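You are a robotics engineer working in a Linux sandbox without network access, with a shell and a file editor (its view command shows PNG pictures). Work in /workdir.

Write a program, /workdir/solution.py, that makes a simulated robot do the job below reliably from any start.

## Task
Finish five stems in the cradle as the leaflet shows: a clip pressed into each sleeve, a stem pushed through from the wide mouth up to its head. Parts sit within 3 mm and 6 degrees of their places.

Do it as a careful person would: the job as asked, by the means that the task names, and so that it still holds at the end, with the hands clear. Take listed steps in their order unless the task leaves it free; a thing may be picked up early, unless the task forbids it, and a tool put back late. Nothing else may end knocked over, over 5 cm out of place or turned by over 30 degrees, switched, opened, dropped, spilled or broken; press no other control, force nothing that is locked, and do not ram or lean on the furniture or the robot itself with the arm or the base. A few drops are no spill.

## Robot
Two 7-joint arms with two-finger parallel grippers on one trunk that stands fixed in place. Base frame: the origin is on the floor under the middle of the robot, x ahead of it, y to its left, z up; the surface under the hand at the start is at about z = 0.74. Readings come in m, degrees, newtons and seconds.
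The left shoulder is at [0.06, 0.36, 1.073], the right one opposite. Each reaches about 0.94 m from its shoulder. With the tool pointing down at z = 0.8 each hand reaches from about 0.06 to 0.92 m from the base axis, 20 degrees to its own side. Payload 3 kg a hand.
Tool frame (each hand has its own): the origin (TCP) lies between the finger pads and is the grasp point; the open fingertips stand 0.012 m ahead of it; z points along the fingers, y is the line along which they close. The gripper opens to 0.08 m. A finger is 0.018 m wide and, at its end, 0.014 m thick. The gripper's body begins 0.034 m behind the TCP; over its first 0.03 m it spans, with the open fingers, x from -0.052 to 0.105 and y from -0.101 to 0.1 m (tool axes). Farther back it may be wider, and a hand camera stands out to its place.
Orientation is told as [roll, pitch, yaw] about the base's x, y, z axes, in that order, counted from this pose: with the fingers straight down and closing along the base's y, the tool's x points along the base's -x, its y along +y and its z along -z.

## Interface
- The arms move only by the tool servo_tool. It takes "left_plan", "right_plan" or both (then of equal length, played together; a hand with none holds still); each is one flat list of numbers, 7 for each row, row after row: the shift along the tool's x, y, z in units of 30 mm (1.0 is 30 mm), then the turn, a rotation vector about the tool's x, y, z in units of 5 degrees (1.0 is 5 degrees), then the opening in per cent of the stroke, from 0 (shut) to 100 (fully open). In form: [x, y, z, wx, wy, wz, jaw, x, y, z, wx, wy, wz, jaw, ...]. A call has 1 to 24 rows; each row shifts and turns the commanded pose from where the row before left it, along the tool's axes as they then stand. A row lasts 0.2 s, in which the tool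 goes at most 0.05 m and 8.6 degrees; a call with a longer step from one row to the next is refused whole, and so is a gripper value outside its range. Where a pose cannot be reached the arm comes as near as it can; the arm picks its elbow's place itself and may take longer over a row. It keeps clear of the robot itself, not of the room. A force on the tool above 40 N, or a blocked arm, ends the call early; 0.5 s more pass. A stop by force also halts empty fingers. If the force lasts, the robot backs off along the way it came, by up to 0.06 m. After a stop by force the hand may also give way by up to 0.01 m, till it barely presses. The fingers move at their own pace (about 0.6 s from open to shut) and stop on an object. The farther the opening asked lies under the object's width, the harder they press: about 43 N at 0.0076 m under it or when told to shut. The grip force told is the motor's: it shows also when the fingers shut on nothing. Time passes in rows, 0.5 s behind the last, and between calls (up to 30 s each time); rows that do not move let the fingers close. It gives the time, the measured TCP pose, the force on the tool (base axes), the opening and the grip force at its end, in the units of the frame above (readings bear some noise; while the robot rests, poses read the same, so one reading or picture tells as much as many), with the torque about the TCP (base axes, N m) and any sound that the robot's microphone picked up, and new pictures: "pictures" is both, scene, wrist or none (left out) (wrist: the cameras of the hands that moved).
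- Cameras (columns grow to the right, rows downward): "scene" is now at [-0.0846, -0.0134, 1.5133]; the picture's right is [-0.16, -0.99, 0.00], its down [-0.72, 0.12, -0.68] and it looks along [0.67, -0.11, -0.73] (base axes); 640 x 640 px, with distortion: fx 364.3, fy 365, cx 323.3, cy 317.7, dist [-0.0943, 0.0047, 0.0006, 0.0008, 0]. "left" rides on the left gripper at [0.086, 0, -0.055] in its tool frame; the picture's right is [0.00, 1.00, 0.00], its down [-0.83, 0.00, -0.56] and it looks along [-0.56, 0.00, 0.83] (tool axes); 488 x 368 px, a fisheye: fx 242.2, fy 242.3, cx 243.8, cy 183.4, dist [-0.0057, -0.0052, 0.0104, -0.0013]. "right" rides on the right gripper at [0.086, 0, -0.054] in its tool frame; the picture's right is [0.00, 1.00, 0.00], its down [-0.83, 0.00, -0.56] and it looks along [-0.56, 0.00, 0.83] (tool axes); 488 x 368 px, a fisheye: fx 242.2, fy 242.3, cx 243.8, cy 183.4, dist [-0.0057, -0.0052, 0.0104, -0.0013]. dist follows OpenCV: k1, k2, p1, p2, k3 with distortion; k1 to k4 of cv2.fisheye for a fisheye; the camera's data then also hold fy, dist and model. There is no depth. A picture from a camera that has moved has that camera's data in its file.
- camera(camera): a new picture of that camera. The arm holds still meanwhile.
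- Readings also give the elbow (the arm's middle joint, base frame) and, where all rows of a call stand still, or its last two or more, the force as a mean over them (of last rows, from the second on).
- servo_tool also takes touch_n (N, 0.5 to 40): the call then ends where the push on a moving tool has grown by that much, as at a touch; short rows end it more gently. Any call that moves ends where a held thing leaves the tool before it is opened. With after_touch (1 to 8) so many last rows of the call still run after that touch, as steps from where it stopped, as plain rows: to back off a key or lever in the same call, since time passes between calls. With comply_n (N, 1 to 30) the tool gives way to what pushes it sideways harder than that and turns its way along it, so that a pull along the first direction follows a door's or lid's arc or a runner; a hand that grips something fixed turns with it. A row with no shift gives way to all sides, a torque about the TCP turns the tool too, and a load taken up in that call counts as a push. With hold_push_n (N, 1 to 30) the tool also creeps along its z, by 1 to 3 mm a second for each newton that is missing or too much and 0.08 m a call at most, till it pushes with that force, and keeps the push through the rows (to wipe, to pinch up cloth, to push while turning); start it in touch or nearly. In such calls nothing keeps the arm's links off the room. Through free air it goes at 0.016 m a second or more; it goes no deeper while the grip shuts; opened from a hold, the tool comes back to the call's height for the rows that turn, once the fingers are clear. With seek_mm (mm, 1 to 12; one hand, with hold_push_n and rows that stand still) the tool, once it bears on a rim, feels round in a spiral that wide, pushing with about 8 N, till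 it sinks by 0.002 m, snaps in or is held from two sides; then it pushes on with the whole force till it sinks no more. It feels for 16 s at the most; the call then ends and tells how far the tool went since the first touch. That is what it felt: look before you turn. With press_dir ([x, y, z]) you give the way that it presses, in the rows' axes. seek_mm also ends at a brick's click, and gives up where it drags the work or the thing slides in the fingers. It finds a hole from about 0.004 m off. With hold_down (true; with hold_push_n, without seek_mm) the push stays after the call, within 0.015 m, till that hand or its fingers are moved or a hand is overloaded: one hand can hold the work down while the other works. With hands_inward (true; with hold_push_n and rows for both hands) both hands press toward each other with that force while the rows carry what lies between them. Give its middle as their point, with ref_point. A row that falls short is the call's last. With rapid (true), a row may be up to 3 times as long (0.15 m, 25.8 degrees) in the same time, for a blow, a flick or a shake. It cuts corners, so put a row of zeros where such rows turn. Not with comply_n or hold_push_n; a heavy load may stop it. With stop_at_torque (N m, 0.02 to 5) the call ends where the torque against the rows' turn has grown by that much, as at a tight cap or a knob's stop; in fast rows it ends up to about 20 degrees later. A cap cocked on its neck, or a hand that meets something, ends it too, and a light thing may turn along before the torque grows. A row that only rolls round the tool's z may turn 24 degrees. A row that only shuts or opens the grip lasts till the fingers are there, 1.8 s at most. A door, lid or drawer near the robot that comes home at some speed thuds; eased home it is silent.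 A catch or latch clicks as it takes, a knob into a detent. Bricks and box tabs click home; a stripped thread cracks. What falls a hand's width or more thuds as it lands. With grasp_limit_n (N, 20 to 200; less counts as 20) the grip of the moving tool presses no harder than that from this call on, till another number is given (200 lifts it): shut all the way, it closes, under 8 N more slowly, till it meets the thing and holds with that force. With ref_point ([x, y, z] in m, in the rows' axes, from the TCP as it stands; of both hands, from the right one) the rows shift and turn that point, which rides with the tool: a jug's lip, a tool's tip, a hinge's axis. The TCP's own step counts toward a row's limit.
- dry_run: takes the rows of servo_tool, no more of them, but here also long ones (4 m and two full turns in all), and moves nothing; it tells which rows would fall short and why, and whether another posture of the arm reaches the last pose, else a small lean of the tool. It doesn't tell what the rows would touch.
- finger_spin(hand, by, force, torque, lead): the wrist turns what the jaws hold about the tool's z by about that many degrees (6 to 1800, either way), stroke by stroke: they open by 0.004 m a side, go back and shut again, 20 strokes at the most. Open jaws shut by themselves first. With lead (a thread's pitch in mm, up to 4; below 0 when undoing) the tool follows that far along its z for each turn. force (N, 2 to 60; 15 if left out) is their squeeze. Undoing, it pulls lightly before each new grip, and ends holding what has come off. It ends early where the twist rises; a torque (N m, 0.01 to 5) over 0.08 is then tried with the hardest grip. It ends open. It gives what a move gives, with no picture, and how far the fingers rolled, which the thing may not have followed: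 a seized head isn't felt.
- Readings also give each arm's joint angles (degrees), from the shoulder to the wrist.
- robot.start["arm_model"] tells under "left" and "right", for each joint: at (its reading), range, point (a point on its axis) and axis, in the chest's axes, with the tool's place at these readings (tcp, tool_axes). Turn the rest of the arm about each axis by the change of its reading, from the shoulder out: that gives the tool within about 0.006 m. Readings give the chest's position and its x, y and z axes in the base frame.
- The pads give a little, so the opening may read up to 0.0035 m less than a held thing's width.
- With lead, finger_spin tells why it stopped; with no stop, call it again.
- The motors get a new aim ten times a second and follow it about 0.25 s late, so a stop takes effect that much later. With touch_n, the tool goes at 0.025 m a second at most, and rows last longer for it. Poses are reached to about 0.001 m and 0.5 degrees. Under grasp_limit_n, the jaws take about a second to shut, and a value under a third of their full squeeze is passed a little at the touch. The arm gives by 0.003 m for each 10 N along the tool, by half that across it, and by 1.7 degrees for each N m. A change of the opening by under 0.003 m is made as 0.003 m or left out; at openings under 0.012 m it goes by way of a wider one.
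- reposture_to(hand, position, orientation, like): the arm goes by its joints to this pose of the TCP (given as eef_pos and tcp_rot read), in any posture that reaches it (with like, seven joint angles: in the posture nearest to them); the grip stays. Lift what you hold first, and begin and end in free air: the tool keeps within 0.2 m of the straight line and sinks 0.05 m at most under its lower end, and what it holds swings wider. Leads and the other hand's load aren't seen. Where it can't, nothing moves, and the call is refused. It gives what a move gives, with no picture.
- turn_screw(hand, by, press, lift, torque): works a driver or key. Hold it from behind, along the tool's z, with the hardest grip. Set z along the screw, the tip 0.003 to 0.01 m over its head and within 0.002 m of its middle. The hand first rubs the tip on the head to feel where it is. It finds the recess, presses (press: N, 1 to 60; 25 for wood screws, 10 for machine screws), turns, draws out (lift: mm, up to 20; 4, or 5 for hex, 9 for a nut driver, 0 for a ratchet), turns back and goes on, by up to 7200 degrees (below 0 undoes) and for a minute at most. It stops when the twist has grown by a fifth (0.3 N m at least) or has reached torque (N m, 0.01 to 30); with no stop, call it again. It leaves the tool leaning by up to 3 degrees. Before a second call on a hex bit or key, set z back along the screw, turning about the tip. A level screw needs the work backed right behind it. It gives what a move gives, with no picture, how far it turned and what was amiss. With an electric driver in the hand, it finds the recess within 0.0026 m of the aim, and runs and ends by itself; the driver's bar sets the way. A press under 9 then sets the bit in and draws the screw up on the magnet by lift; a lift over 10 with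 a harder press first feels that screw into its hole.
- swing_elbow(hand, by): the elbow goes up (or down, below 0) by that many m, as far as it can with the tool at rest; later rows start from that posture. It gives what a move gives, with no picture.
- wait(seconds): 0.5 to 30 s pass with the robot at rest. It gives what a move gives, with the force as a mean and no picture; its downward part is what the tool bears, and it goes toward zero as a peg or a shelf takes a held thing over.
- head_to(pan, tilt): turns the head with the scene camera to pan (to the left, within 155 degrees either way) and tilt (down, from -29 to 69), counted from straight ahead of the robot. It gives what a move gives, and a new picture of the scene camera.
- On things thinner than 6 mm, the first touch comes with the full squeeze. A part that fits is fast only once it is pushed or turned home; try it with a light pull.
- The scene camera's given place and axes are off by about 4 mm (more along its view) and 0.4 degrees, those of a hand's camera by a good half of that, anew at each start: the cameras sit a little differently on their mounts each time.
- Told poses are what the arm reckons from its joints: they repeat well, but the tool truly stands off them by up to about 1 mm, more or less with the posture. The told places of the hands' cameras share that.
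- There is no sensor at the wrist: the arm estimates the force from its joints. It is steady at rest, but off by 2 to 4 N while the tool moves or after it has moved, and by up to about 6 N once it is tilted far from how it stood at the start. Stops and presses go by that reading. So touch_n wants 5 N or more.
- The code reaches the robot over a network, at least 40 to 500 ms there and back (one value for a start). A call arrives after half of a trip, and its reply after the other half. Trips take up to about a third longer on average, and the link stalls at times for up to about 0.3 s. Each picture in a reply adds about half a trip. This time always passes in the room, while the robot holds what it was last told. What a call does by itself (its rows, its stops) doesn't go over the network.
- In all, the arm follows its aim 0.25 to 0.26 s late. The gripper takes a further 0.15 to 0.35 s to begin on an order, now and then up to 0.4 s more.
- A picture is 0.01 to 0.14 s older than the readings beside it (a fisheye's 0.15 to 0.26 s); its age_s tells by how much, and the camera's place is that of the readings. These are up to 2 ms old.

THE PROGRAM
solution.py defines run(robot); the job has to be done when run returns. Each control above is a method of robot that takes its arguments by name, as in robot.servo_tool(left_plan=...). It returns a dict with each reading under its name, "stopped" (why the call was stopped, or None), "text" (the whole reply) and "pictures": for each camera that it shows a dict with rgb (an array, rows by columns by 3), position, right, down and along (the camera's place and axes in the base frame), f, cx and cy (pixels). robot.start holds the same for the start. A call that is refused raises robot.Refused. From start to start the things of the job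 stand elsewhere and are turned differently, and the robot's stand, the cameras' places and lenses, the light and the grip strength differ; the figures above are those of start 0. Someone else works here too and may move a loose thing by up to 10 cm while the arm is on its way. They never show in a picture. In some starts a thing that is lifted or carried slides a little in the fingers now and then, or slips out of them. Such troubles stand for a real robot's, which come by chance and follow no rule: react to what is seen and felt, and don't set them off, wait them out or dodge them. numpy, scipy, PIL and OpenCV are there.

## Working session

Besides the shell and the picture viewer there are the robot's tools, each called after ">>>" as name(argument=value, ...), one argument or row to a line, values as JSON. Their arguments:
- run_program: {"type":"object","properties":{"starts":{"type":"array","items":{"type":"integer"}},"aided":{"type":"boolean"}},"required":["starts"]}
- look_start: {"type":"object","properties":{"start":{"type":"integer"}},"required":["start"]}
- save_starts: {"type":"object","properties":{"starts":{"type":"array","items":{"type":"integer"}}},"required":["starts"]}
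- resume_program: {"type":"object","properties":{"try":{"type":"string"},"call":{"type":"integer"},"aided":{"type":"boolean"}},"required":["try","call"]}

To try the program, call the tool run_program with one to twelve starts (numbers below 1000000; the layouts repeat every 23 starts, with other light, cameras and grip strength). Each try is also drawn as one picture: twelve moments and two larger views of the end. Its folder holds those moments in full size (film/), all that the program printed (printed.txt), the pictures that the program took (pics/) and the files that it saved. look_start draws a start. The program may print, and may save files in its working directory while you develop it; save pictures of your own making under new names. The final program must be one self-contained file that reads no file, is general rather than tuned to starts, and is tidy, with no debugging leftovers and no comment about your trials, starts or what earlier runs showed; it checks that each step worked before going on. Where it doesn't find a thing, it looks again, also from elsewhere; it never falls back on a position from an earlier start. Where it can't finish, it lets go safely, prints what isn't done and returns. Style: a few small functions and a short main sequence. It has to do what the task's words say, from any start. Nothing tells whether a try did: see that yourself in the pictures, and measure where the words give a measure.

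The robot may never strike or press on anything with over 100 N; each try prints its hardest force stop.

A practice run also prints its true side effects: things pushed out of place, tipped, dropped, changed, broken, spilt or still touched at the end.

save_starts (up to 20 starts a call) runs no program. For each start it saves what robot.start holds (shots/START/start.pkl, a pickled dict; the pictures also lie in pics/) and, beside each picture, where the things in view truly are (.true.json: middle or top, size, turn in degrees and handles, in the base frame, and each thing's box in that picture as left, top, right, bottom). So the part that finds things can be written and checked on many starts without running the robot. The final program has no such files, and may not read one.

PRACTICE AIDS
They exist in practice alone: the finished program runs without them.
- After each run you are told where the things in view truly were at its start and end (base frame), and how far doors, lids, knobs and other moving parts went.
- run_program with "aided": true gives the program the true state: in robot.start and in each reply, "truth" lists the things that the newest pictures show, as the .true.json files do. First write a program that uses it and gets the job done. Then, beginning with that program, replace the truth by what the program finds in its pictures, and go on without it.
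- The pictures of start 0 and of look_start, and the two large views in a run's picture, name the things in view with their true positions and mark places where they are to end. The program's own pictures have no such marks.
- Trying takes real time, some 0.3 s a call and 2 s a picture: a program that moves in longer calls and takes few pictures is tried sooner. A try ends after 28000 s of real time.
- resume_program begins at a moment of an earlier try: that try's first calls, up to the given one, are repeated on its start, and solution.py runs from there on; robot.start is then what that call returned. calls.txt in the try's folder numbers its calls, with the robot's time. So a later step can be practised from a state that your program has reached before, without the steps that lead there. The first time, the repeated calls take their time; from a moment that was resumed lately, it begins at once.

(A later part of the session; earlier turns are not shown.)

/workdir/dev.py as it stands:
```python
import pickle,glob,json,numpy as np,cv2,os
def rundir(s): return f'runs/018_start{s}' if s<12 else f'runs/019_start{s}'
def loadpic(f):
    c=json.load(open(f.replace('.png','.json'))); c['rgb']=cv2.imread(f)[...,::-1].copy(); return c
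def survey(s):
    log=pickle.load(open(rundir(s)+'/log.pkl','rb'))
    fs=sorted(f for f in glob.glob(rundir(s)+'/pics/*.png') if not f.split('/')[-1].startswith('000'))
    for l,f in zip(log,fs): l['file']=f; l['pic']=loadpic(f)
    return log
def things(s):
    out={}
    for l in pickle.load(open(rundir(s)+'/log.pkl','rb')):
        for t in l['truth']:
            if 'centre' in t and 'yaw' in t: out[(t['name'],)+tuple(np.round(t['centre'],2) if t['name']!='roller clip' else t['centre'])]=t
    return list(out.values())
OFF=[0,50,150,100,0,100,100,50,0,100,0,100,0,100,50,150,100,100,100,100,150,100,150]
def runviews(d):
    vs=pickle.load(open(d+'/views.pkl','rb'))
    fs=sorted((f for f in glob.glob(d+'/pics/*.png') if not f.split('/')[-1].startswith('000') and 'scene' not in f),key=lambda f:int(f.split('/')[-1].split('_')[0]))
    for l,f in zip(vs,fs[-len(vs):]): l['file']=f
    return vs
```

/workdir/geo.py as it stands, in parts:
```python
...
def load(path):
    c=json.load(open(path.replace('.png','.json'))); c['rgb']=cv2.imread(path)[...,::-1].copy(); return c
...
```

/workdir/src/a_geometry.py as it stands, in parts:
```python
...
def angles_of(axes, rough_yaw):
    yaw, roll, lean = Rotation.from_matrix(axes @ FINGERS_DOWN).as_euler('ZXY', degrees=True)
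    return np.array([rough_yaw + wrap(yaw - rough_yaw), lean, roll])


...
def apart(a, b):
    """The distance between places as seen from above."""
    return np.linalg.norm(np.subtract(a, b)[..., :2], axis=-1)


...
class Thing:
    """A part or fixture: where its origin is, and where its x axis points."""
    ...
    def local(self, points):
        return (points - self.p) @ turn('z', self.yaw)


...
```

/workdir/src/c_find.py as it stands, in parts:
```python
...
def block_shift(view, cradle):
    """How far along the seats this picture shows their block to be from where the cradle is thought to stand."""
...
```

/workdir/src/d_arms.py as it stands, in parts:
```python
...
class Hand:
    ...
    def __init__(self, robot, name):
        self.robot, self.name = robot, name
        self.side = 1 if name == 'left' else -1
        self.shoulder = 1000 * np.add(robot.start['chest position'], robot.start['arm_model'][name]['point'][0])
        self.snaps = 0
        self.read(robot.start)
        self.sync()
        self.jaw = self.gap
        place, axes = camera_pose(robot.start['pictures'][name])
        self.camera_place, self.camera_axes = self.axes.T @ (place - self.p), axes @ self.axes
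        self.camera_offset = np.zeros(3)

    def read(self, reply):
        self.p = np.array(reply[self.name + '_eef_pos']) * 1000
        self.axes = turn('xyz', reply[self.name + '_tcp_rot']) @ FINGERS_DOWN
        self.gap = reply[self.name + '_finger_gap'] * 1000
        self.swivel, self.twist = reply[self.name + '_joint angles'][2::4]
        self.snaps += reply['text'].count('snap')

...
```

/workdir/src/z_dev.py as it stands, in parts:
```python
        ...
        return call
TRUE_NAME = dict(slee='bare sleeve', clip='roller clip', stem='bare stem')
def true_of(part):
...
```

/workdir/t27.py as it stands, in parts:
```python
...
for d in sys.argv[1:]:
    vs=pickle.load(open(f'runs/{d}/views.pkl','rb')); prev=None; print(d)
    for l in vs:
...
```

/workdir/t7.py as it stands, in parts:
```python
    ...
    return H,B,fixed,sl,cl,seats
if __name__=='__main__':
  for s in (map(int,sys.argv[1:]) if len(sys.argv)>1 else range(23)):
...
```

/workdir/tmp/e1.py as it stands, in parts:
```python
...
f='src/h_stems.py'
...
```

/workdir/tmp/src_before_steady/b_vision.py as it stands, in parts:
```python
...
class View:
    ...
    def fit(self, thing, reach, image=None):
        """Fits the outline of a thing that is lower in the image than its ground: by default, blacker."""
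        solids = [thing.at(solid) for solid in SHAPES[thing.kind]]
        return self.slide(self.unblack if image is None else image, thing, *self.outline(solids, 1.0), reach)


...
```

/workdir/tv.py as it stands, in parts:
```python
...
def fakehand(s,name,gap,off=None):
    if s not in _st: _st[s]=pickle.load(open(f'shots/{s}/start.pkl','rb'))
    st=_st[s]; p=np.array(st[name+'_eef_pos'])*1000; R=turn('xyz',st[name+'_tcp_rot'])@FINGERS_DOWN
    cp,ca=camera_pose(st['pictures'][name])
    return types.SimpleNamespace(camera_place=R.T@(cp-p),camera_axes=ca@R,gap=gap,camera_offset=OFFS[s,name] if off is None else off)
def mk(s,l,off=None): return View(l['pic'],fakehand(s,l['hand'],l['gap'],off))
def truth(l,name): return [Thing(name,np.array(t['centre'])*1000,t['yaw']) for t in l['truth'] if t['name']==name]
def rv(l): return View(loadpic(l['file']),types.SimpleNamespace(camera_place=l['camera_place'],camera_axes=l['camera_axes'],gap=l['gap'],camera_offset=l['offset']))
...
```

View /workdir/tmp/m.png

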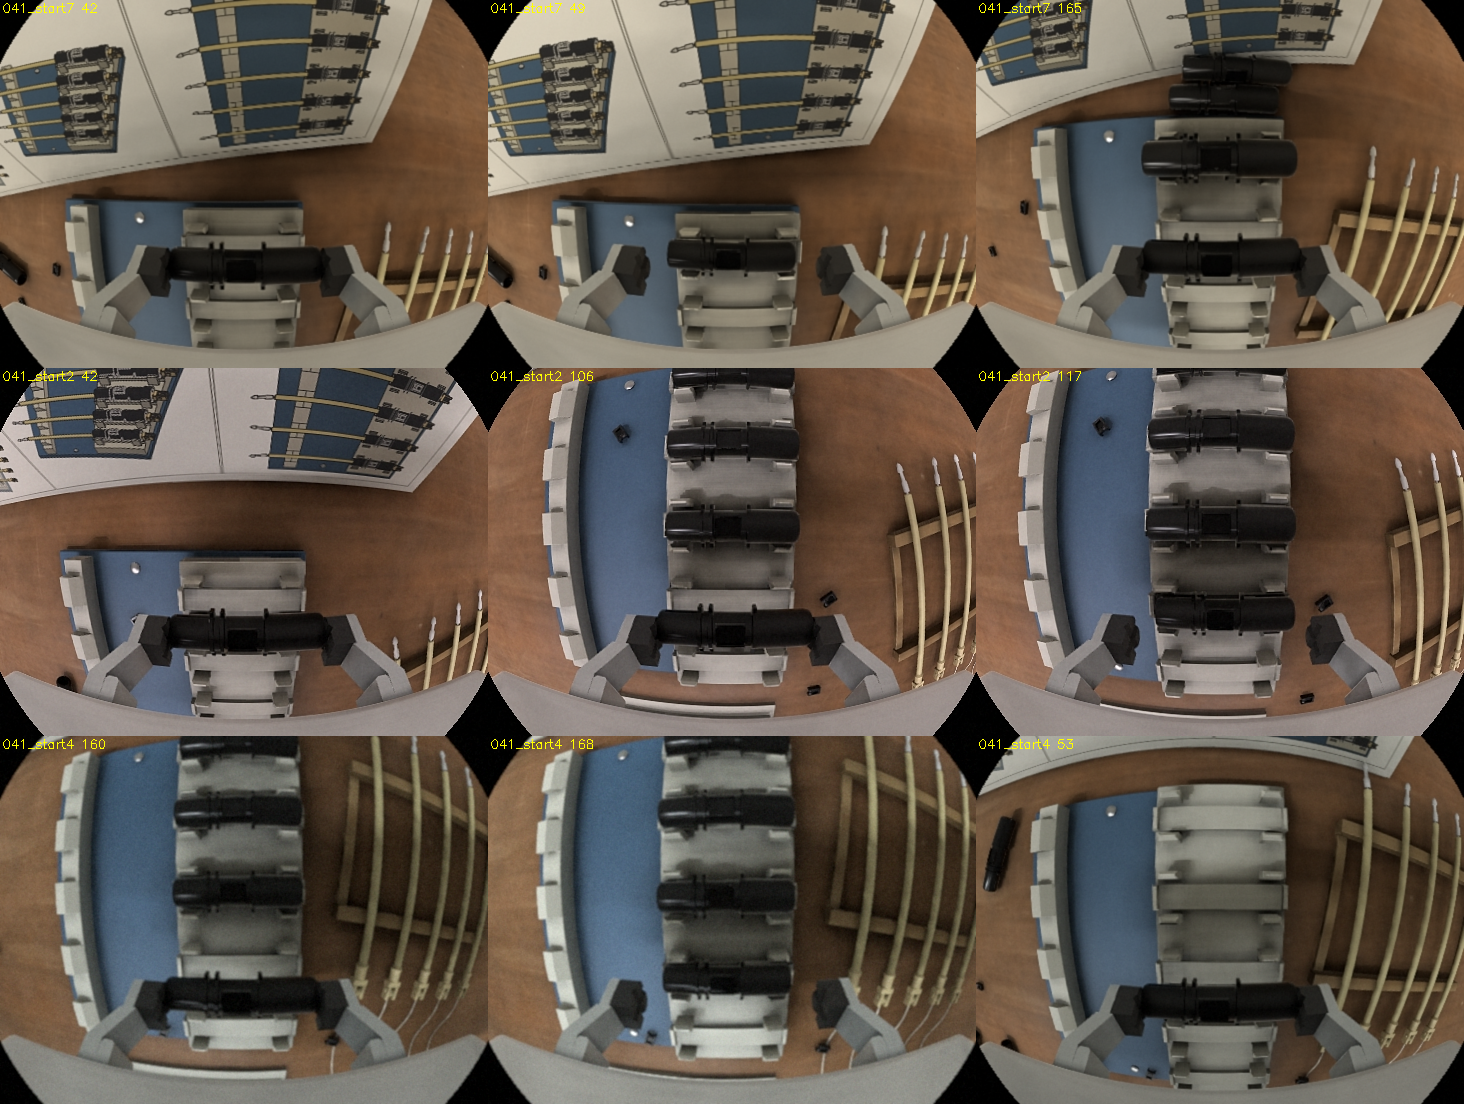

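```bash
cd /workdir && cat > t33.py <<'EOF'
from tv import *
import sys,re
def seatviews():
    out=[]
    for run in sorted(glob.glob('runs/0[2-9]*_start*')):
        if not os.path.exists(run+'/views.pkl') or not os.path.exists(run+'/notes.txt'): continue
        s=int(run.split('start')[1]); cr=Thing('cradle',np.array([770.,-67+OFF[s%23],740]),0)
        try: vs=runviews(run)
        except Exception as e: continue
        for l in vs:
            if 'offset' not in l or 'file' not in l or not l['truth']: continue
            if not np.any(l['offset']): continue
            pic=json.load(open(l['file'].replace('.png','.json'))); c=np.array(pic['position'])*1000
            loc=cr.local(c)
            if abs(loc[1])<15 and abs(loc[0])<130 and c[2]<1000: out.append((run,s,cr,l))
    return out
if __name__=='__main__':
  for run,s,cr,l in seatviews():
    if not run[5:8] in ('041','030'): continue
    v=rv(l)
    sl=[t for t in truth(l,'bare sleeve') if abs(cr.local(t.p)[1])<6 and t.p[2]>770]
    errs=[]
    for t in sl:
        t.kind='sleeve'; f=v.fit(t,[3,3,2])
        if f.score>0.45 and apart(t.p,v.place)<70: errs.append(f.p[1]-t.p[1])
    print(run[5:],l['call'],l['hand'][0],cr.local(v.place).round(),'gap',round(l['gap']),'sleeve err',np.round(errs,1),'shift',[round(float(block_shift(v,replace(cr,p=cr.p+[0,d,0]))[1]+d),1) for d in (-1.5,0,1.5)])
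EOF
python t33.py | cut -c1-150
```

```text
030_start0 43 l [ 94.   3. 162.] gap 68 sleeve err [1.5] shift [1.5, 1.5, 1.5]
030_start0 51 l [ 96.   2. 155.] gap 80 sleeve err [2.] shift [1.1, 1.0, 1.1]
030_start0 112 l [ 49.   1. 161.] gap 68 sleeve err [2.1 1.8 1.5] shift [1.2, 1.1, 1.1]
030_start0 120 l [ 48.   1. 152.] gap 80 sleeve err [1.8 1.5 1.2] shift [1.1, 1.1, 1.1]
030_start0 137 l [  4.   1. 161.] gap 68 sleeve err [2.3 1.6 1.6] shift [1.4, 1.4, 1.4]
030_start0 149 l [  2.   4. 149.] gap 80 sleeve err [2.  1.2 1.3] shift [1.2, 1.1, 1.1]
030_start0 183 r [-39.   2. 167.] gap 68 sleeve err [0.1 0.5 0.6] shift [0.2, 0.2, 0.2]
030_start0 191 r [-37.   2. 156.] gap 80 sleeve err [0.3 0.4 0.5] shift [0.1, 0.1, 0.1]
030_start0 265 r [104.   8. 161.] gap 10 sleeve err [ 0.3 -0.1] shift [0.2, 0.3, 0.3]
030_start0 299 l [ 59.   6. 156.] gap 10 sleeve err [1.2 1.3 1.3] shift [1.2, 1.2, 1.2]
030_start0 313 l [-123.   12.   83.] gap 80 sleeve err [] shift [-1.5, 0.0, 1.5]
030_start0 347 r [ 14.   4. 162.] gap 10 sleeve err [0.2 0.1 0. ] shift [-0.0, -0.1, -0.0]
030_start0 396 r [-29.   4. 161.] gap 10 sleeve err [0.3 0.5 0.4] shift [0.2, 0.3, 0.2]
030_start0 411 r [  0.   1. 175.] gap 80 sleeve err [0.7 0.8 0.6] shift [0.0, 0.1, 0.0]
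030_start14 110 l [ 97.  -4. 161.] gap 68 sleeve err [-1.3 -0.3] shift [-0.8, -0.8, -0.8]
030_start14 118 l [ 95.  -3. 151.] gap 80 sleeve err [-1.  -0.5] shift [-1.9, -1.9, -1.9]
030_start14 133 l [ 51.  -3. 161.] gap 68 sleeve err [-1.  -1.1 -0.5] shift [-1.7, -1.8, -1.7]
030_start14 140 l [ 52.  -3. 151.] gap 80 sleeve err [-1.4 -1.1 -0.5] shift [-1.9, -1.9, -1.9]
030_start14 154 l [  6.  -3. 162.] gap 68 sleeve err [-0.5 -1.2 -0.9] shift [-1.6, -1.6, -1.6]
030_start14 160 l [  6.  -4. 151.] gap 80 sleeve err [-0.4 -1.4 -1. ] shift [-1.9, -1.9, -1.9]
030_start14 178 l [-39.  -4. 162.] gap 68 sleeve err [-0.5 -1.4 -1.2] shift [-1.7, -1.7, -1.8]
030_start14 188 l [-41.  -2. 148.] gap 80 sleeve err [-0.4 -1.4 -1.4] shift [-1.8, -1.8, -1.8]
030_start14 274 l [114.  -0. 170.] gap 10 sleeve err [-0.6] shift [-1.6, -1.6, -1.6]
030_start14 327 l [104.  -4. 156.] gap 11 sleeve err [-0.8 -0.4] shift [-1.6, -1.6, -1.6]
030_start14 414 l [ 57.  -5. 156.] gap 11 sleeve err [-1.4 -0.5 -0.6] shift [-1.9, -1.9, -1.9]
030_start14 457 l [ 13.  -3. 155.] gap 11 sleeve err [-0.5 -1.3 -0.4] shift [-1.8, -1.8, -1.8]
030_start14 470 l [ -3.  -6. 168.] gap 80 sleeve err [-1.2 -1.2 -0.3] shift [-1.8, -1.8, -1.8]
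030_start2 66 l [ 94.  -2. 163.] gap 68 sleeve err [-0.7 -0.9] shift [-1.0, -1.0, -1.1]
030_start2 78 l [ 93.  -1. 148.] gap 80 sleeve err [-0.8 -0.4] shift [-1.1, -1.1, -1.1]
030_start2 81 l [ 37.  -3. 191.] gap 80 sleeve err [-0.7 -0.2] shift [-1.1, -1.2, -1.1]
030_start2 93 l [ 95.  -2. 163.] gap 68 sleeve err [-0.6] shift [-0.9, -0.9, -0.9]
030_start2 100 l [ 95.  -1. 172.] gap 80 sleeve err [-0.5 -1. ] shift [-1.1, -1.1, -1.0]
030_start2 103 l [ 40.  -1. 190.] gap 80 sleeve err [-1.  -1.1] shift [-1.3, -1.3, -1.3]
030_start2 114 l [ 95.  -1. 163.] gap 68 sleeve err [-0.4 -0.5] shift [-0.8, -0.8, -0.8]
030_start2 119 l [ 95.  -2. 172.] gap 80 sleeve err [-0.5 -1.1] shift [-1.0, -1.0, -1.0]
030_start2 122 l [ 40.  -1. 190.] gap 80 sleeve err [-1.  -1.6] shift [-1.5, -1.5, -1.5]
030_start2 210 l [ 13. -15. 190.] gap 80 sleeve err [] shift [-2.4, -3.3, -0.9]
030_start2 262 l [ 12. -14. 190.] gap 80 sleeve err [] shift [-2.1, -2.0, -1.9]
030_start2 314 l [ 12. -14. 191.] gap 80 sleeve err [] shift [-2.7, -2.1, -2.1]
030_start2 366 l [ 11. -13. 191.] gap 80 sleeve err [] shift [-2.8, -2.8, -2.1]
030_start2 418 l [ 10. -13. 191.] gap 80 sleeve err [] shift [-2.0, -2.9, -2.9]
030_start2 470 l [ 10. -13. 192.] gap 80 sleeve err [] shift [-2.1, -2.7, -2.4]
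030_start2 522 l [  9. -12. 192.] gap 80 sleeve err [] shift [-2.1, -2.2, -2.6]
030_start6 95 l [ 95.   3. 163.] gap 68 sleeve err [0.7 0.8] shift [0.4, 0.4, 0.3]
030_start6 103 l [ 94.   3. 154.] gap 80 sleeve err [0.8 1.1] shift [0.5, 0.5, 0.5]
030_start6 129 l [ 50.   3. 163.] gap 68 sleeve err [0.6 0.8 0.8] shift [0.3, 0.3, 0.3]
030_start6 140 l [ 49.   6. 154.] gap 80 sleeve err [0.5 0.8 0.9] shift [0.5, 0.5, 0.5]
030_start6 151 l [  4.   3. 163.] gap 68 sleeve err [0.7 0.5 0.9] shift [0.1, 0.1, 0.0]
030_start6 158 l [  5.   3. 157.] gap 80 sleeve err [1.  0.5 0.7] shift [0.1, 0.1, 0.1]
030_start6 196 l [104.   7. 159.] gap 10 sleeve err [0.3] shift [0.5, 0.5, 0.5]
030_start6 233 l [ 60.   5. 160.] gap 10 sleeve err [0.  1.2 0.9] shift [0.4, 0.4, 0.4]
030_start6 284 l [ 13.   8. 159.] gap 10 sleeve err [1.2 0.7] shift [0.7, 0.7, 0.7]
030_start6 438 l [  4.   4. 172.] gap 80 sleeve err [-0.4 -0.8] shift [-1.0, -1.0, -1.0]
041_start10 42 l [ 94.  -0. 164.] gap 68 sleeve err [-0.2] shift [0.2, -0.1, 0.5]
041_start10 49 l [ 93.  -1. 153.] gap 80 sleeve err [0.2] shift [1.1, 1.1, -0.0]
041_start10 64 l [ 49.  -0. 164.] gap 68 sleeve err [-0.1 -0.1] shift [0.8, 0.7, 0.7]
041_start10 70 l [ 49.  -0. 154.] gap 80 sleeve err [ 0.8 -0. ] shift [-0.1, -0.1, -0.1]
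041_start10 84 l [  4.   1. 164.] gap 68 sleeve err [1.  0.8 0.1] shift [0.8, 0.9, 0.9]
041_start10 91 l [  5.   1. 153.] gap 80 sleeve err [ 0.3  0.5 -0.4] shift [-0.0, 0.0, -0.1]
041_start10 104 l [-41.   1. 164.] gap 68 sleeve err [0.6 0.6 0.6] shift [0.1, 0.1, 0.0]
041_start10 111 l [-41.  -0. 154.] gap 80 sleeve err [0.5 1.  0.6] shift [0.2, 0.2, 0.2]
041_start10 213 r [104.   1. 158.] gap 11 sleeve err [-0.1  0.1] shift [0.8, 0.8, 0.7]
041_start10 280 l [ 56.   2. 158.] gap 11 sleeve err [-0.4  0.6  0.1] shift [0.9, 0.8, 0.9]
041_start10 346 r [ 15.   2. 157.] gap 11 sleeve err [ 0.3 -0.3 -0.2] shift [-0.5, -0.5, -0.5]
041_start10 377 l [-33.   4. 158.] gap 11 sleeve err [ 0.   0.6 -0.4] shift [0.2, 0.2, 0.2]
041_start10 390 l [ -3.   0. 196.] gap 80 sleeve err [ 0.1 -0.3 -0.2] shift [-0.2, -0.2, -0.2]
041_start10 705 r [ -3.   0. 196.] gap 80 sleeve err [0.9 0.5 0.6] shift [0.3, 0.3, 0.3]
041_start10 853 r [ -2.   1. 195.] gap 80 sleeve err [0.7 0.3 0.4] shift [0.2, 0.2, 0.1]
041_start2 67 l [ 95.  -2. 162.] gap 68 sleeve err [-1.  -1.2] shift [-0.5, -0.5, -0.5]
041_start2 74 l [ 94.  -1. 153.] gap 80 sleeve err [-1.1 -1.1] shift [-1.4, -1.4, -1.4]
041_start2 87 l [ 50.  -1. 162.] gap 68 sleeve err [-1.1 -1.  -0.5] shift [-0.4, -0.4, -0.4]
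041_start2 94 l [ 50.  -0. 152.] gap 80 sleeve err [-1.3 -1.3 -1.2] shift [-1.5, -1.5, -1.5]
041_start2 106 l [  6.  -1. 162.] gap 68 sleeve err [-0.7 -1.3 -1.2] shift [-1.6, -1.6, -1.6]
041_start2 117 l [  4.  -1. 150.] gap 80 sleeve err [-0.5 -1.2 -1.2] shift [-1.4, -1.4, -1.4]
041_start2 120 l [-52.  -2. 190.] gap 80 sleeve err [-0.5 -1.3] shift [-1.5, -1.5, -1.5]
041_start2 123 l [ -2.  -2. 196.] gap 80 sleeve err [-0.3 -1.1 -1. ] shift [-1.2, -1.3, -1.3]
041_start2 126 l [-48.  -4. 196.] gap 80 sleeve err [-0.5 -1.3] shift [-1.7, -1.7, -1.7]
041_start2 129 l [-47.  -5. 196.] gap 80 sleeve err [-0.5 -1.3] shift [-1.7, -1.7, -1.7]
041_start2 132 l [-47.  -5. 196.] gap 80 sleeve err [-0.5 -1.3] shift [-1.7, -1.7, -1.7]
041_start2 135 l [-47.  -5. 196.] gap 80 sleeve err [-0.5 -1.3] shift [-1.7, -1.7, -1.7]
041_start2 138 l [-47.  -5. 196.] gap 80 sleeve err [-0.5 -1.3] shift [-1.7, -1.7, -1.6]
041_start2 141 l [-47.  -5. 196.] gap 80 sleeve err [-0.5 -1.3] shift [-1.7, -1.7, -1.7]
041_start2 144 l [-47.  -5. 196.] gap 80 sleeve err [-0.5 -1.3] shift [-1.7, -1.7, -1.7]
041_start2 147 l [-47.  -5. 196.] gap 80 sleeve err [-0.5 -1.3] shift [-1.7, -1.7, -1.7]
041_start2 150 l [-47.  -5. 196.] gap 80 sleeve err [-0.5 -1.3] shift [-1.7, -1.7, -1.7]
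041_start2 153 l [-47.  -5. 196.] gap 80 sleeve err [-0.6 -1.3] shift [-1.7, -1.7, -1.7]
041_start2 156 l [-47.  -5. 196.] gap 80 sleeve err [-0.5 -1.3] shift [-1.7, -1.7, -1.6]
041_start2 159 l [-47.  -5. 196.] gap 80 sleeve err [-0.5 -1.3] shift [-1.7, -1.7, -1.7]
041_start2 162 l [-47.  -5. 196.] gap 80 sleeve err [-0.5 -1.3] shift [-1.7, -1.7, -1.7]
041_start2 165 l [-47.  -5. 196.] gap 80 sleeve err [-0.5 -1.3] shift [-1.7, -1.7, -1.7]
041_start2 168 l [-47.  -5. 196.] gap 80 sleeve err [-0.5 -1.3] shift [-1.7, -1.7, -1.7]
041_start2 171 l [-47.  -5. 196.] gap 80 sleeve err [-0.5 -1.3] shift [-1.7, -1.7, -1.7]
041_start2 174 l [-47.  -5. 196.] gap 80 sleeve err [-0.5 -1.3] shift [-1.7, -1.7, -1.7]
041_start2 177 l [-47.  -5. 196.] gap 80 sleeve err [-0.5 -1.3] shift [-1.7, -1.7, -1.7]
041_start2 180 l [-47.  -5. 196.] gap 80 sleeve err [-0.5 -1.3] shift [-1.7, -1.7, -1.7]
041_start2 183 l [-47.  -5. 196.] gap 80 sleeve err [-0.6 -1.3] shift [-1.7, -1.7, -1.7]
041_start4 53 l [ 55.   2. 162.] gap 68 sleeve err [1.3] shift [1.4, 1.4, 1.4]
041_start4 64 l [ 58.   4. 151.] gap 80 sleeve err [1.6] shift [1.3, 1.3, 1.3]
041_start4 110 l [ 84.   1. 170.] gap 68 sleeve err [1.6 1.1] shift [1.2, 1.2, 1.1]
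041_start4 122 l [ 84.   3. 159.] gap 80 sleeve err [1.5 2. ] shift [0.9, 0.8, 0.9]
041_start4 160 r [  6.  -3. 166.] gap 68 sleeve err [ 0.9 -0.   0.1] shift [-0.5, -0.5, -0.5]
041_start4 168 r [  8.  -3. 158.] gap 80 sleeve err [ 0.6 -0.4 -0.1] shift [-1.0, -1.0, -0.9]
041_start4 171 r [-46.  -3. 192.] gap 80 sleeve err [-0.2 -0.1] shift [-0.7, -0.7, -0.7]
041_start4 174 r [  2.  -2. 198.] gap 80 sleeve err [ 0.8 -0.1 -0.1] shift [-0.3, -0.3, -0.3]
041_start4 177 r [-44.  -1. 198.] gap 80 sleeve err [0.1 0.1] shift [-0.3, -0.3, -0.3]
041_start4 180 r [-44.  -1. 198.] gap 80 sleeve err [0.1 0. ] shift [-0.4, -0.3, -0.3]
041_start4 183 r [-44.  -1. 198.] gap 80 sleeve err [0.1 0.1] shift [-0.3, -0.3, -0.3]
041_start4 186 r [-44.  -1. 198.] gap 80 sleeve err [0.1 0. ] shift [-0.3, -0.3, -0.3]
041_start4 189 r [-44.  -1. 198.] gap 80 sleeve err [0.1 0. ] shift [-0.4, -0.3, -0.3]
041_start4 192 r [-44.  -1. 198.] gap 80 sleeve err [0.1 0.1] shift [-0.3, -0.3, -0.3]
041_start4 195 r [-44.  -1. 198.] gap 80 sleeve err [0.1 0. ] shift [-0.5, -0.4, -0.4]
041_start4 198 r [-44.  -1. 198.] gap 80 sleeve err [0.1 0.1] shift [-0.4, -0.3, -0.4]
041_start4 201 r [-44.  -1. 198.] gap 80 sleeve err [0.1 0.1] shift [-0.3, -0.3, -0.3]
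041_start4 204 r [-44.  -1. 198.] gap 80 sleeve err [0.1 0. ] shift [-0.3, -0.3, -0.3]
041_start4 207 r [-44.  -1. 198.] gap 80 sleeve err [0.1 0.1] shift [-0.3, -0.3, -0.3]
041_start4 210 r [-44.  -1. 198.] gap 80 sleeve err [0. 0.] shift [-0.3, -0.3, -0.3]
041_start4 213 r [-44.  -1. 198.] gap 80 sleeve err [0.1 0. ] shift [-0.3, -0.3, -0.3]
041_start4 216 r [-44.  -1. 198.] gap 80 sleeve err [0.1 0.1] shift [-0.4, -0.4, -0.4]
041_start4 219 r [-44.  -1. 198.] gap 80 sleeve err [0.1 0. ] shift [-0.4, -0.4, -0.4]
041_start4 222 r [-44.  -1. 198.] gap 80 sleeve err [0.1 0.1] shift [-0.3, -0.3, -0.3]
041_start4 225 r [-44.  -1. 198.] gap 80 sleeve err [0.  0.1] shift [-0.3, -0.3, -0.3]
041_start4 228 r [-44.  -1. 198.] gap 80 sleeve err [0.1 0. ] shift [-0.3, -0.3, -0.4]
041_start4 231 r [-44.  -1. 198.] gap 80 sleeve err [0.1 0. ] shift [-0.3, -0.3, -0.4]
041_start4 234 r [-44.  -1. 198.] gap 80 sleeve err [0.1 0.1] shift [-0.3, -0.3, -0.3]
041_start7 42 l [128.  -2. 173.] gap 68 sleeve err [-0.9] shift [-1.7, -1.7, -1.7]
041_start7 49 l [130.   3. 166.] gap 80 sleeve err [-1.] shift [-1.6, -1.6, -1.6]
041_start7 52 l [ 92.   3. 193.] gap 80 sleeve err [-0.5] shift [-1.1, -1.1, -1.1]
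041_start7 55 l [  2.  -0. 198.] gap 80 sleeve err [] shift [-1.1, -1.0, -1.1]
041_start7 99 r [ 92.  -2. 190.] gap 80 sleeve err [0.1 0.1] shift [-1.1, -1.0, -1.0]
041_start7 102 r [  2.  -5. 195.] gap 80 sleeve err [] shift [-1.8, -1.8, -1.8]
041_start7 117 l [128.  -1. 171.] gap 68 sleeve err [-0.5] shift [-1.7, -1.7, -1.8]
041_start7 123 l [128.  -2. 182.] gap 80 sleeve err [-0.8] shift [-1.5, -1.5, -1.5]
041_start7 126 l [ 90.  -1. 192.] gap 80 sleeve err [-1.] shift [-1.4, -1.4, -1.4]
041_start7 129 l [  2.  -1. 197.] gap 80 sleeve err [] shift [-1.2, -1.2, -1.2]
041_start7 140 l [128.  -1. 172.] gap 68 sleeve err [-1.1] shift [-1.7, -1.7, -1.7]
041_start7 145 l [128.  -1. 183.] gap 80 sleeve err [-1.3] shift [-1.7, -1.7, -1.7]
041_start7 148 l [ 90.  -2. 192.] gap 80 sleeve err [-1.] shift [-1.2, -1.2, -1.1]
041_start7 151 l [  3.  -1. 197.] gap 80 sleeve err [] shift [-1.3, -1.3, -1.3]
041_start7 165 l [ 99.  -2. 164.] gap 68 sleeve err [-0.8 -1. ] shift [-1.3, -1.4, -1.4]
041_start7 176 l [ 98.  -0. 153.] gap 80 sleeve err [-0.5 -1.1] shift [-1.5, -1.5, -1.5]
041_start7 179 l [ 93.   3. 198.] gap 80 sleeve err [-0.5 -1.  -0.3] shift [-0.8, -0.8, -0.8]
041_start7 182 l [ 93.   3. 198.] gap 80 sleeve err [-0.5 -1.  -0.3] shift [-0.8, -0.8, -0.8]
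041_start7 185 l [ 93.   3. 198.] gap 80 sleeve err [-0.5 -1.  -0.3] shift [-0.8, -0.8, -0.8]
041_start7 188 l [ 93.   3. 198.] gap 80 sleeve err [-0.5 -1.  -0.2] shift [-0.8, -0.8, -0.8]
041_start7 191 l [ 93.   3. 198.] gap 80 sleeve err [-0.5 -1.  -0.3] shift [-0.8, -0.8, -0.8]
041_start7 194 l [ 93.   3. 198.] gap 80 sleeve err [-0.5 -1.1 -0.3] shift [-0.8, -0.8, -0.8]
041_start7 197 l [ 93.   3. 198.] gap 80 sleeve err [-0.5 -1.  -0.2] shift [-0.7, -0.8, -0.8]
041_start7 200 l [ 93.   3. 198.] gap 80 sleeve err [-0.5 -1.  -0.3] shift [-0.8, -0.8, -0.8]
041_start7 203 l [ 93.   3. 198.] gap 80 sleeve err [-0.5 -1.1 -0.4] shift [-0.8, -0.8, -0.8]
041_start7 206 l [ 93.   3. 198.] gap 80 sleeve err [-0.5 -1.1 -0.3] shift [-0.8, -0.8, -0.8]
041_start7 209 l [ 93.   3. 198.] gap 80 sleeve err [-0.5 -1.  -0.2] shift [-0.8, -0.8, -0.8]
041_start7 212 l [ 93.   3. 198.] gap 80 sleeve err [-0.5 -1.1 -0.3] shift [-0.8, -0.8, -0.8]
041_start7 215 l [ 93.   3. 198.] gap 80 sleeve err [-0.5 -1.1 -0.4] shift [-0.8, -0.8, -0.8]
041_start7 218 l [ 93.   3. 198.] gap 80 sleeve err [-0.5 -1.  -0.3] shift [-0.8, -0.8, -0.8]
041_start7 221 l [ 93.   3. 198.] gap 80 sleeve err [-0.5 -1.  -0.2] shift [-0.8, -0.8, -0.8]
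041_start7 224 l [ 93.   3. 198.] gap 80 sleeve err [-0.5 -1.1 -0.4] shift [-0.8, -0.8, -0.8]
041_start7 227 l [ 93.   3. 198.] gap 80 sleeve err [-0.5 -1.  -0.3] shift [-0.9, -0.8, -0.8]
041_start7 230 l [ 93.   3. 198.] gap 80 sleeve err [-0.5 -1.  -0.2] shift [-0.8, -0.8, -0.8]
041_start7 233 l [ 93.   3. 198.] gap 80 sleeve err [-0.5 -1.  -0.2] shift [-0.8, -0.8, -0.8]
041_start7 236 l [ 93.   3. 198.] gap 80 sleeve err [-0.5 -1.1 -0.4] shift [-0.8, -0.8, -0.8]
```

```bash
cd /workdir && f(){ awk -v a=$2 -v b=$3 '{n=substr($1,2)+0; if(n>=a&&n<=b)print}' runs/$1/notes.txt | sed 's/J \[[^]]*\]//' | cut -c1-200; }; declare -f f > tmp/f.sh; f 041_start7 36 49; echo; f 041_start2 104 117; echo; f 041_start4 158 168
```

```text
[36] l 1 [760.3 347.3 759.7] [-0.2 35.1 46.8] F [-1.  -1.2  0.3] gap 80.0  {'touch_n': 6}  
[37] l 1 [760.3 347.3 759.7] [-0.3 35.1 46.8] F [-1.  -1.1  0.1] gap 67.6  {'grasp_limit_n': 30}  
[38] l 3 [760.4 347.1 784.6] [-0.2 35.1 46.9] F [-0.9 -1.8 -0.3] gap 67.6    
[38] ## take True gap 67.6 7s
[39] l 24 [817.   83.6 817.6] [   0.3   35.  -119.4] F [0.6 1.2 0.7] gap 67.6    
[40] l 9 [858.  -19.5 817.7] [  0.2  34.9 179.8] F [-0.7 -0.1 -0.8] gap 67.6    
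[41] l 2 [858.1 -19.4 817.7] [  0.2  34.8 179.8] F [-0.6 -0.1 -0.8] gap 67.6    
[42] ## in_hand sleeve [861.2 -19.1 806.6] 90 s0.72 err [ 0.2 -1.1  0.6] -0 shift [-0.  -0.1  0. ] 0s
[43] l 1 [857.9 -19.8 796.4] [  0.1  35.2 179.8] F [-0.4  0.4 -0.1] gap 67.6  {'touch_n': 6}  
[44] l 2 [858.5 -18.5 796. ] [  0.1  35.2 179.8] F [-0.9 -0.1 -0.3] gap 67.6    
[45] l 1 [859.4 -15.5 791.2] [   0.2   34.7 -179.8] F [-1.3 -0.5  0.3] gap 67.6  {'touch_n': 6} stopped in row 1 (left hand): the force on the tool changed by as much as was asked; the commanded pose 
[46] l 1 [859.4 -15.5 791.1] [   0.2   34.7 -179.8] F [-1.  -0.5  0.1] gap 79.5    
[47] l 2 [859.9 -15.4 811. ] [   0.2   34.7 -179.8] F [-1.4  0.6  0.3] gap 79.5    
[48] l 2 [860.  -15.3 811.2] [   0.2   34.7 -179.8] F [-1.5  0.7  0.8] gap 79.5    
[49] ## MISHAP in seat_sleeve

[104] l 20 [722.   81.4 815.8] [   0.3   25.1 -179.6] F [-0.4  0.7 -1.4] gap 67.6    
[105] l 2 [722.1  81.5 816. ] [   0.3   25.1 -179.5] F [-0.2  0.8 -1.5] gap 67.6    
[106] ## in_hand sleeve [725.   80.2 803.8] 90 s0.66 err [-1.  -0.8 -0.2] 0 shift [ 0.  -0.9  0. ] 0s
[107] l 2 [721.   81.3 816.2] [   0.3   25.1 -179.5] F [-0.1  0.8 -1.4] gap 67.6    
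[108] l 1 [721.3  81.5 796.3] [   0.3   25.1 -179.5] F [-1.6 -1.7 -0.3] gap 67.6  {'touch_n': 6}  
[109] l 1 [720.3  81.4 789.2] [   0.4   25.2 -179.5] F [-1.1  0.   2.7] gap 67.6  {'touch_n': 6}  
[110] l 2 [721.1  81.1 789.3] [   0.4   25.3 -179.5] F [-1.9  0.8  6.1] gap 67.6    
[111] l 2 [721.2  81.1 789.1] [   0.6   25.3 -179.5] F [-2.2 -0.4  7.2] gap 67.6    
[112] l 2 [721.3  81.1 789.1] [   0.7   25.3 -179.5] F [-2.7  0.2  8.8] gap 67.6    
[113] l 2 [721.2  81.1 789. ] [   0.8   25.4 -179.4] F [-1.2  0.4 10.3] gap 67.6    
[114] l 1 [720.9  81.  788.9] [   0.8   25.4 -179.4] F [-1.9 -0.1 -0.4] gap 79.7    
[115] l 2 [720.1  81.6 803. ] [   0.3   25.4 -179.7] F [-1.5 -1.  -2. ] gap 79.7    
[116] l 2 [720.2  81.5 802.9] [   0.3   25.4 -179.6] F [-1.5 -1.1 -1.9] gap 79.7    
[117] ## MISHAP in seat_sleeve

[158] r 9 [722.  -68.  817.3] [  0.   25.3 180. ] F [-0.3 -0.2  0.5] gap 67.8    
[159] r 2 [721.8 -67.8 817.1] [ -0.1  25.2 180. ] F [-0.2 -0.1  0.7] gap 67.8    
[160] ## in_hand sleeve [724.6 -68.3 805.9] 90 s0.66 err [-0.4 -0.3 -0.1] 1 shift [0.  0.4 0. ] 0s
[161] r 2 [722.7 -68.  817. ] [ -0.1  25.2 180. ] F [-0.7 -0.6  0.7] gap 67.8    
[162] r 1 [722.3 -68.1 795.9] [ -0.1  25.3 180. ] F [0.4 0.1 2.3] gap 67.8  {'touch_n': 6}  
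[163] r 2 [723.4 -67.1 796. ] [ -0.1  25.3 180. ] F [ 0.  -0.1  1.2] gap 67.8    
[164] r 1 [723.4 -67.3 789.7] [  0.   25.2 180. ] F [-0.4 -0.4  0.3] gap 67.8  {'touch_n': 6} stopped in row 1 (right hand): the force on the tool changed by as much as was asked; the commanded pose n
[165] r 1 [723.3 -67.2 789.7] [  0.   25.2 180. ] F [-0.2 -0.4  0.4] gap 79.8    
[166] r 2 [723.9 -67.8 809.6] [  0.   25.3 180. ] F [ 0.1 -0.2 -0.4] gap 79.8    
[167] r 2 [723.8 -67.6 809.4] [  0.   25.2 180. ] F [-0.1 -0.1 -0.4] gap 79.8    
[168] ## MISHAP in seat_sleeve
```

```bash
cd /workdir && cat > t34.py <<'EOF'
from tv import *
import re
for run,calls in (('041_start7',(42,49,165)),('041_start2',(42,67,106,117)),('041_start4',(160,168,53))):
    vs={l['call']:l for l in runviews('runs/'+run)}
    notes={int(re.match(r'\[(\d+)\]',x)[1]):x for x in open(f'runs/{run}/notes.txt') if '##' not in x}
    for c in calls:
        v=rv(vs[c]); print(run,c,v.tcp,angles_of(v.tool_axes,180),notes[c-1][:75], vs[c]['camera_place'], vs[c]['offset'])
print(open(vs[c]['file'].replace('.png','.json')).read())
EOF
python t34.py; awk '{n=substr($1,2)+0; if(n>=39&&n<=48)print}' runs/041_start7/notes.txt | grep -v '##' | cut -c1-130; awk '{n=substr($1,2)+0; if(n>=114&&n<=122)print}' runs/041_start7/notes.txt | grep -v '##' | cut -c1-160
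```

```text
041_start7 42 [858.6 -19.1 818.4] [179.8  34.8   0. ] [41] l 2 [858.1 -19.4 817.7] [  0.2  34.8 179.8] F [-0.6 -0.1 -0.8] gap 67. [ 85.1   0.1 -54.2] [ 1.2 -0.8 -1.5]
041_start7 49 [860.6 -15.1 811.6] [180.2  34.6   0.1] [48] l 2 [860.  -15.3 811.2] [   0.2   34.7 -179.8] F [-1.5  0.7  0.8] gap  [ 85.1   0.1 -54.2] [ 1.2 -0.8 -1.5]
041_start7 165 [813.5 -19.1 817. ] [179.9  24.6  -0.2] [164] l 2 [812.6 -19.4 816.3] [ -0.1  24.7 179.9] F [-0.4 -0.1 -0.3] gap 67 [ 85.1   0.1 -54.2] [ 1.2 -0.8 -1.5]
041_start2 42 [855.   79.9 815.4] [180.2  25.1  -0. ] [41] l 2 [856.1  80.9 815.6] [  -0.1   25.2 -179.9] F [-1.8  0.6 -1. ] gap  [ 86.3  -0.6 -54.4] [ 0.3 -0.6 -0.7]
041_start2 67 [810.   79.5 815.5] [180.1  25.1   0.1] [66] l 2 [811.1  80.8 815.6] [   0.1   25.2 -179.9] F [-2.4  0.3 -0.3] gap  [ 86.3  -0.6 -54.4] [ 0.3 -0.6 -0.7]
041_start2 106 [720.8  80.2 815.9] [180.4  25.    0.3] [105] l 2 [722.1  81.5 816. ] [   0.3   25.1 -179.5] F [-0.2  0.8 -1.5] gap [ 86.3  -0.6 -54.4] [ 0.3 -0.6 -0.7]
041_start2 117 [718.9  80.5 802.8] [180.2  25.3   0.3] [116] l 2 [720.2  81.5 802.9] [   0.3   25.4 -179.6] F [-1.5 -1.1 -1.9] gap [ 86.3  -0.6 -54.4] [ 0.3 -0.6 -0.7]
041_start4 160 [721.6 -68.4 817.6] [180.   25.2   0. ] [159] r 2 [721.8 -67.8 817.1] [ -0.1  25.2 180. ] F [-0.2 -0.1  0.7] gap 67 [ 85.8  -0.3 -54.3] [ 1.   1.9 -2.9]
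041_start4 168 [723.7 -68.3 809.7] [180.   25.2   0. ] [167] r 2 [723.8 -67.6 809.4] [  0.   25.2 180. ] F [-0.1 -0.1 -0.4] gap 79 [ 85.8  -0.3 -54.3] [ 1.   1.9 -2.9]
041_start4 53 [768.8 -64.9 815.9] [180.3  24.8  -0.2] [52] l 2 [768.6 -66.5 815.8] [  -0.2   25.  -179.8] F [ 0.5  1.1 -0.5] gap  [ 85.5   0.7 -54.5] [ 1.3 -0.2  0.1]
{"position": [0.8235, -0.0656, 0.9013], "right": [0.0038, -1.0, -0.0036], "down": [-0.9869, -0.0043, 0.1616], "along": [-0.1617, 0.0029, -0.9869], "f": 242.2, "cx": 243.8, "cy": 183.4, "fy": 242.3, "dist": [-0.0057, -0.0052, 0.0104, -0.0013], "model": "fisheye", "age_s": 0.185}
[39] l 24 [817.   83.6 817.6] [   0.3   35.  -119.4] F [0.6 1.2 0.7] gap 67.6 J [ 28  73  -2  42 -36  68 -77]   
[40] l 9 [858.  -19.5 817.7] [  0.2  34.9 179.8] F [-0.7 -0.1 -0.8] gap 67.6 J [  22   79   11   39  -41   35 -131]   
[41] l 2 [858.1 -19.4 817.7] [  0.2  34.8 179.8] F [-0.6 -0.1 -0.8] gap 67.6 J [  22   79   11   39  -41   35 -131]   
[43] l 1 [857.9 -19.8 796.4] [  0.1  35.2 179.8] F [-0.4  0.4 -0.1] gap 67.6 J [  23   84   10   33  -40   36 -132] {'touch_n': 6}
[44] l 2 [858.5 -18.5 796. ] [  0.1  35.2 179.8] F [-0.9 -0.1 -0.3] gap 67.6 J [  23   84   11   32  -40   36 -132]   
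[45] l 1 [859.4 -15.5 791.2] [   0.2   34.7 -179.8] F [-1.3 -0.5  0.3] gap 67.6 J [  24   86   10   28  -38   37 -134] {'touch_n':
[46] l 1 [859.4 -15.5 791.1] [   0.2   34.7 -179.8] F [-1.  -0.5  0.1] gap 79.5 J [  24   86   10   28  -38   37 -134]   
[47] l 2 [859.9 -15.4 811. ] [   0.2   34.7 -179.8] F [-1.4  0.6  0.3] gap 79.5 J [  22   80   10   37  -40   36 -131]   
[48] l 2 [860.  -15.3 811.2] [   0.2   34.7 -179.8] F [-1.5  0.7  0.8] gap 79.5 J [  22   80   10   37  -40   36 -131]   
[114] l 3 [588.1 192.1 784.9] [  0.4  35.2 -25. ] F [ 0.1 -0.4  0.8] gap 67.6 J [19 45  0 93 -4 77 -4]   
[115] l 23 [858.3 -18.3 815.2] [ -0.5  35.  179.7] F [-0.3  0.4  0.5] gap 67.6 J [  20   80   16   37  -48   37 -129]   
[116] l 2 [858.4 -18.2 815.4] [ -0.5  35.  179.7] F [-0.2  0.5  0.4] gap 67.6 J [  20   80   16   37  -48   37 -129]   
[118] l 2 [858.7 -19.1 815.4] [ -0.5  35.  179.7] F [0.1 0.4 0.4] gap 67.6 J [  21   80   16   36  -47   38 -130]   
[119] l 1 [859.5 -18.6 806.8] [ -0.6  35.  179.7] F [0.3 0.2 0.5] gap 67.6 J [  21   84   16   32  -46   38 -131] {'touch_n': 6} stopped in row 1 (left hand): t
[120] l 1 [859.4 -18.7 806.7] [ -0.6  34.9 179.7] F [ 0.3  0.  -0.5] gap 79.5 J [  21   84   16   32  -46   38 -131]   
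[121] l 2 [858.5 -18.8 826.5] [ -0.6  35.  179.7] F [-1.3  0.1 -0.4] gap 79.5 J [  20   78   16   39  -48   38 -129]   
[122] l 2 [858.6 -18.8 826.5] [ -0.6  35.  179.7] F [-1.2  0.1 -0.5] gap 79.5 J [  20   78   16   39  -48   38 -129]   
```

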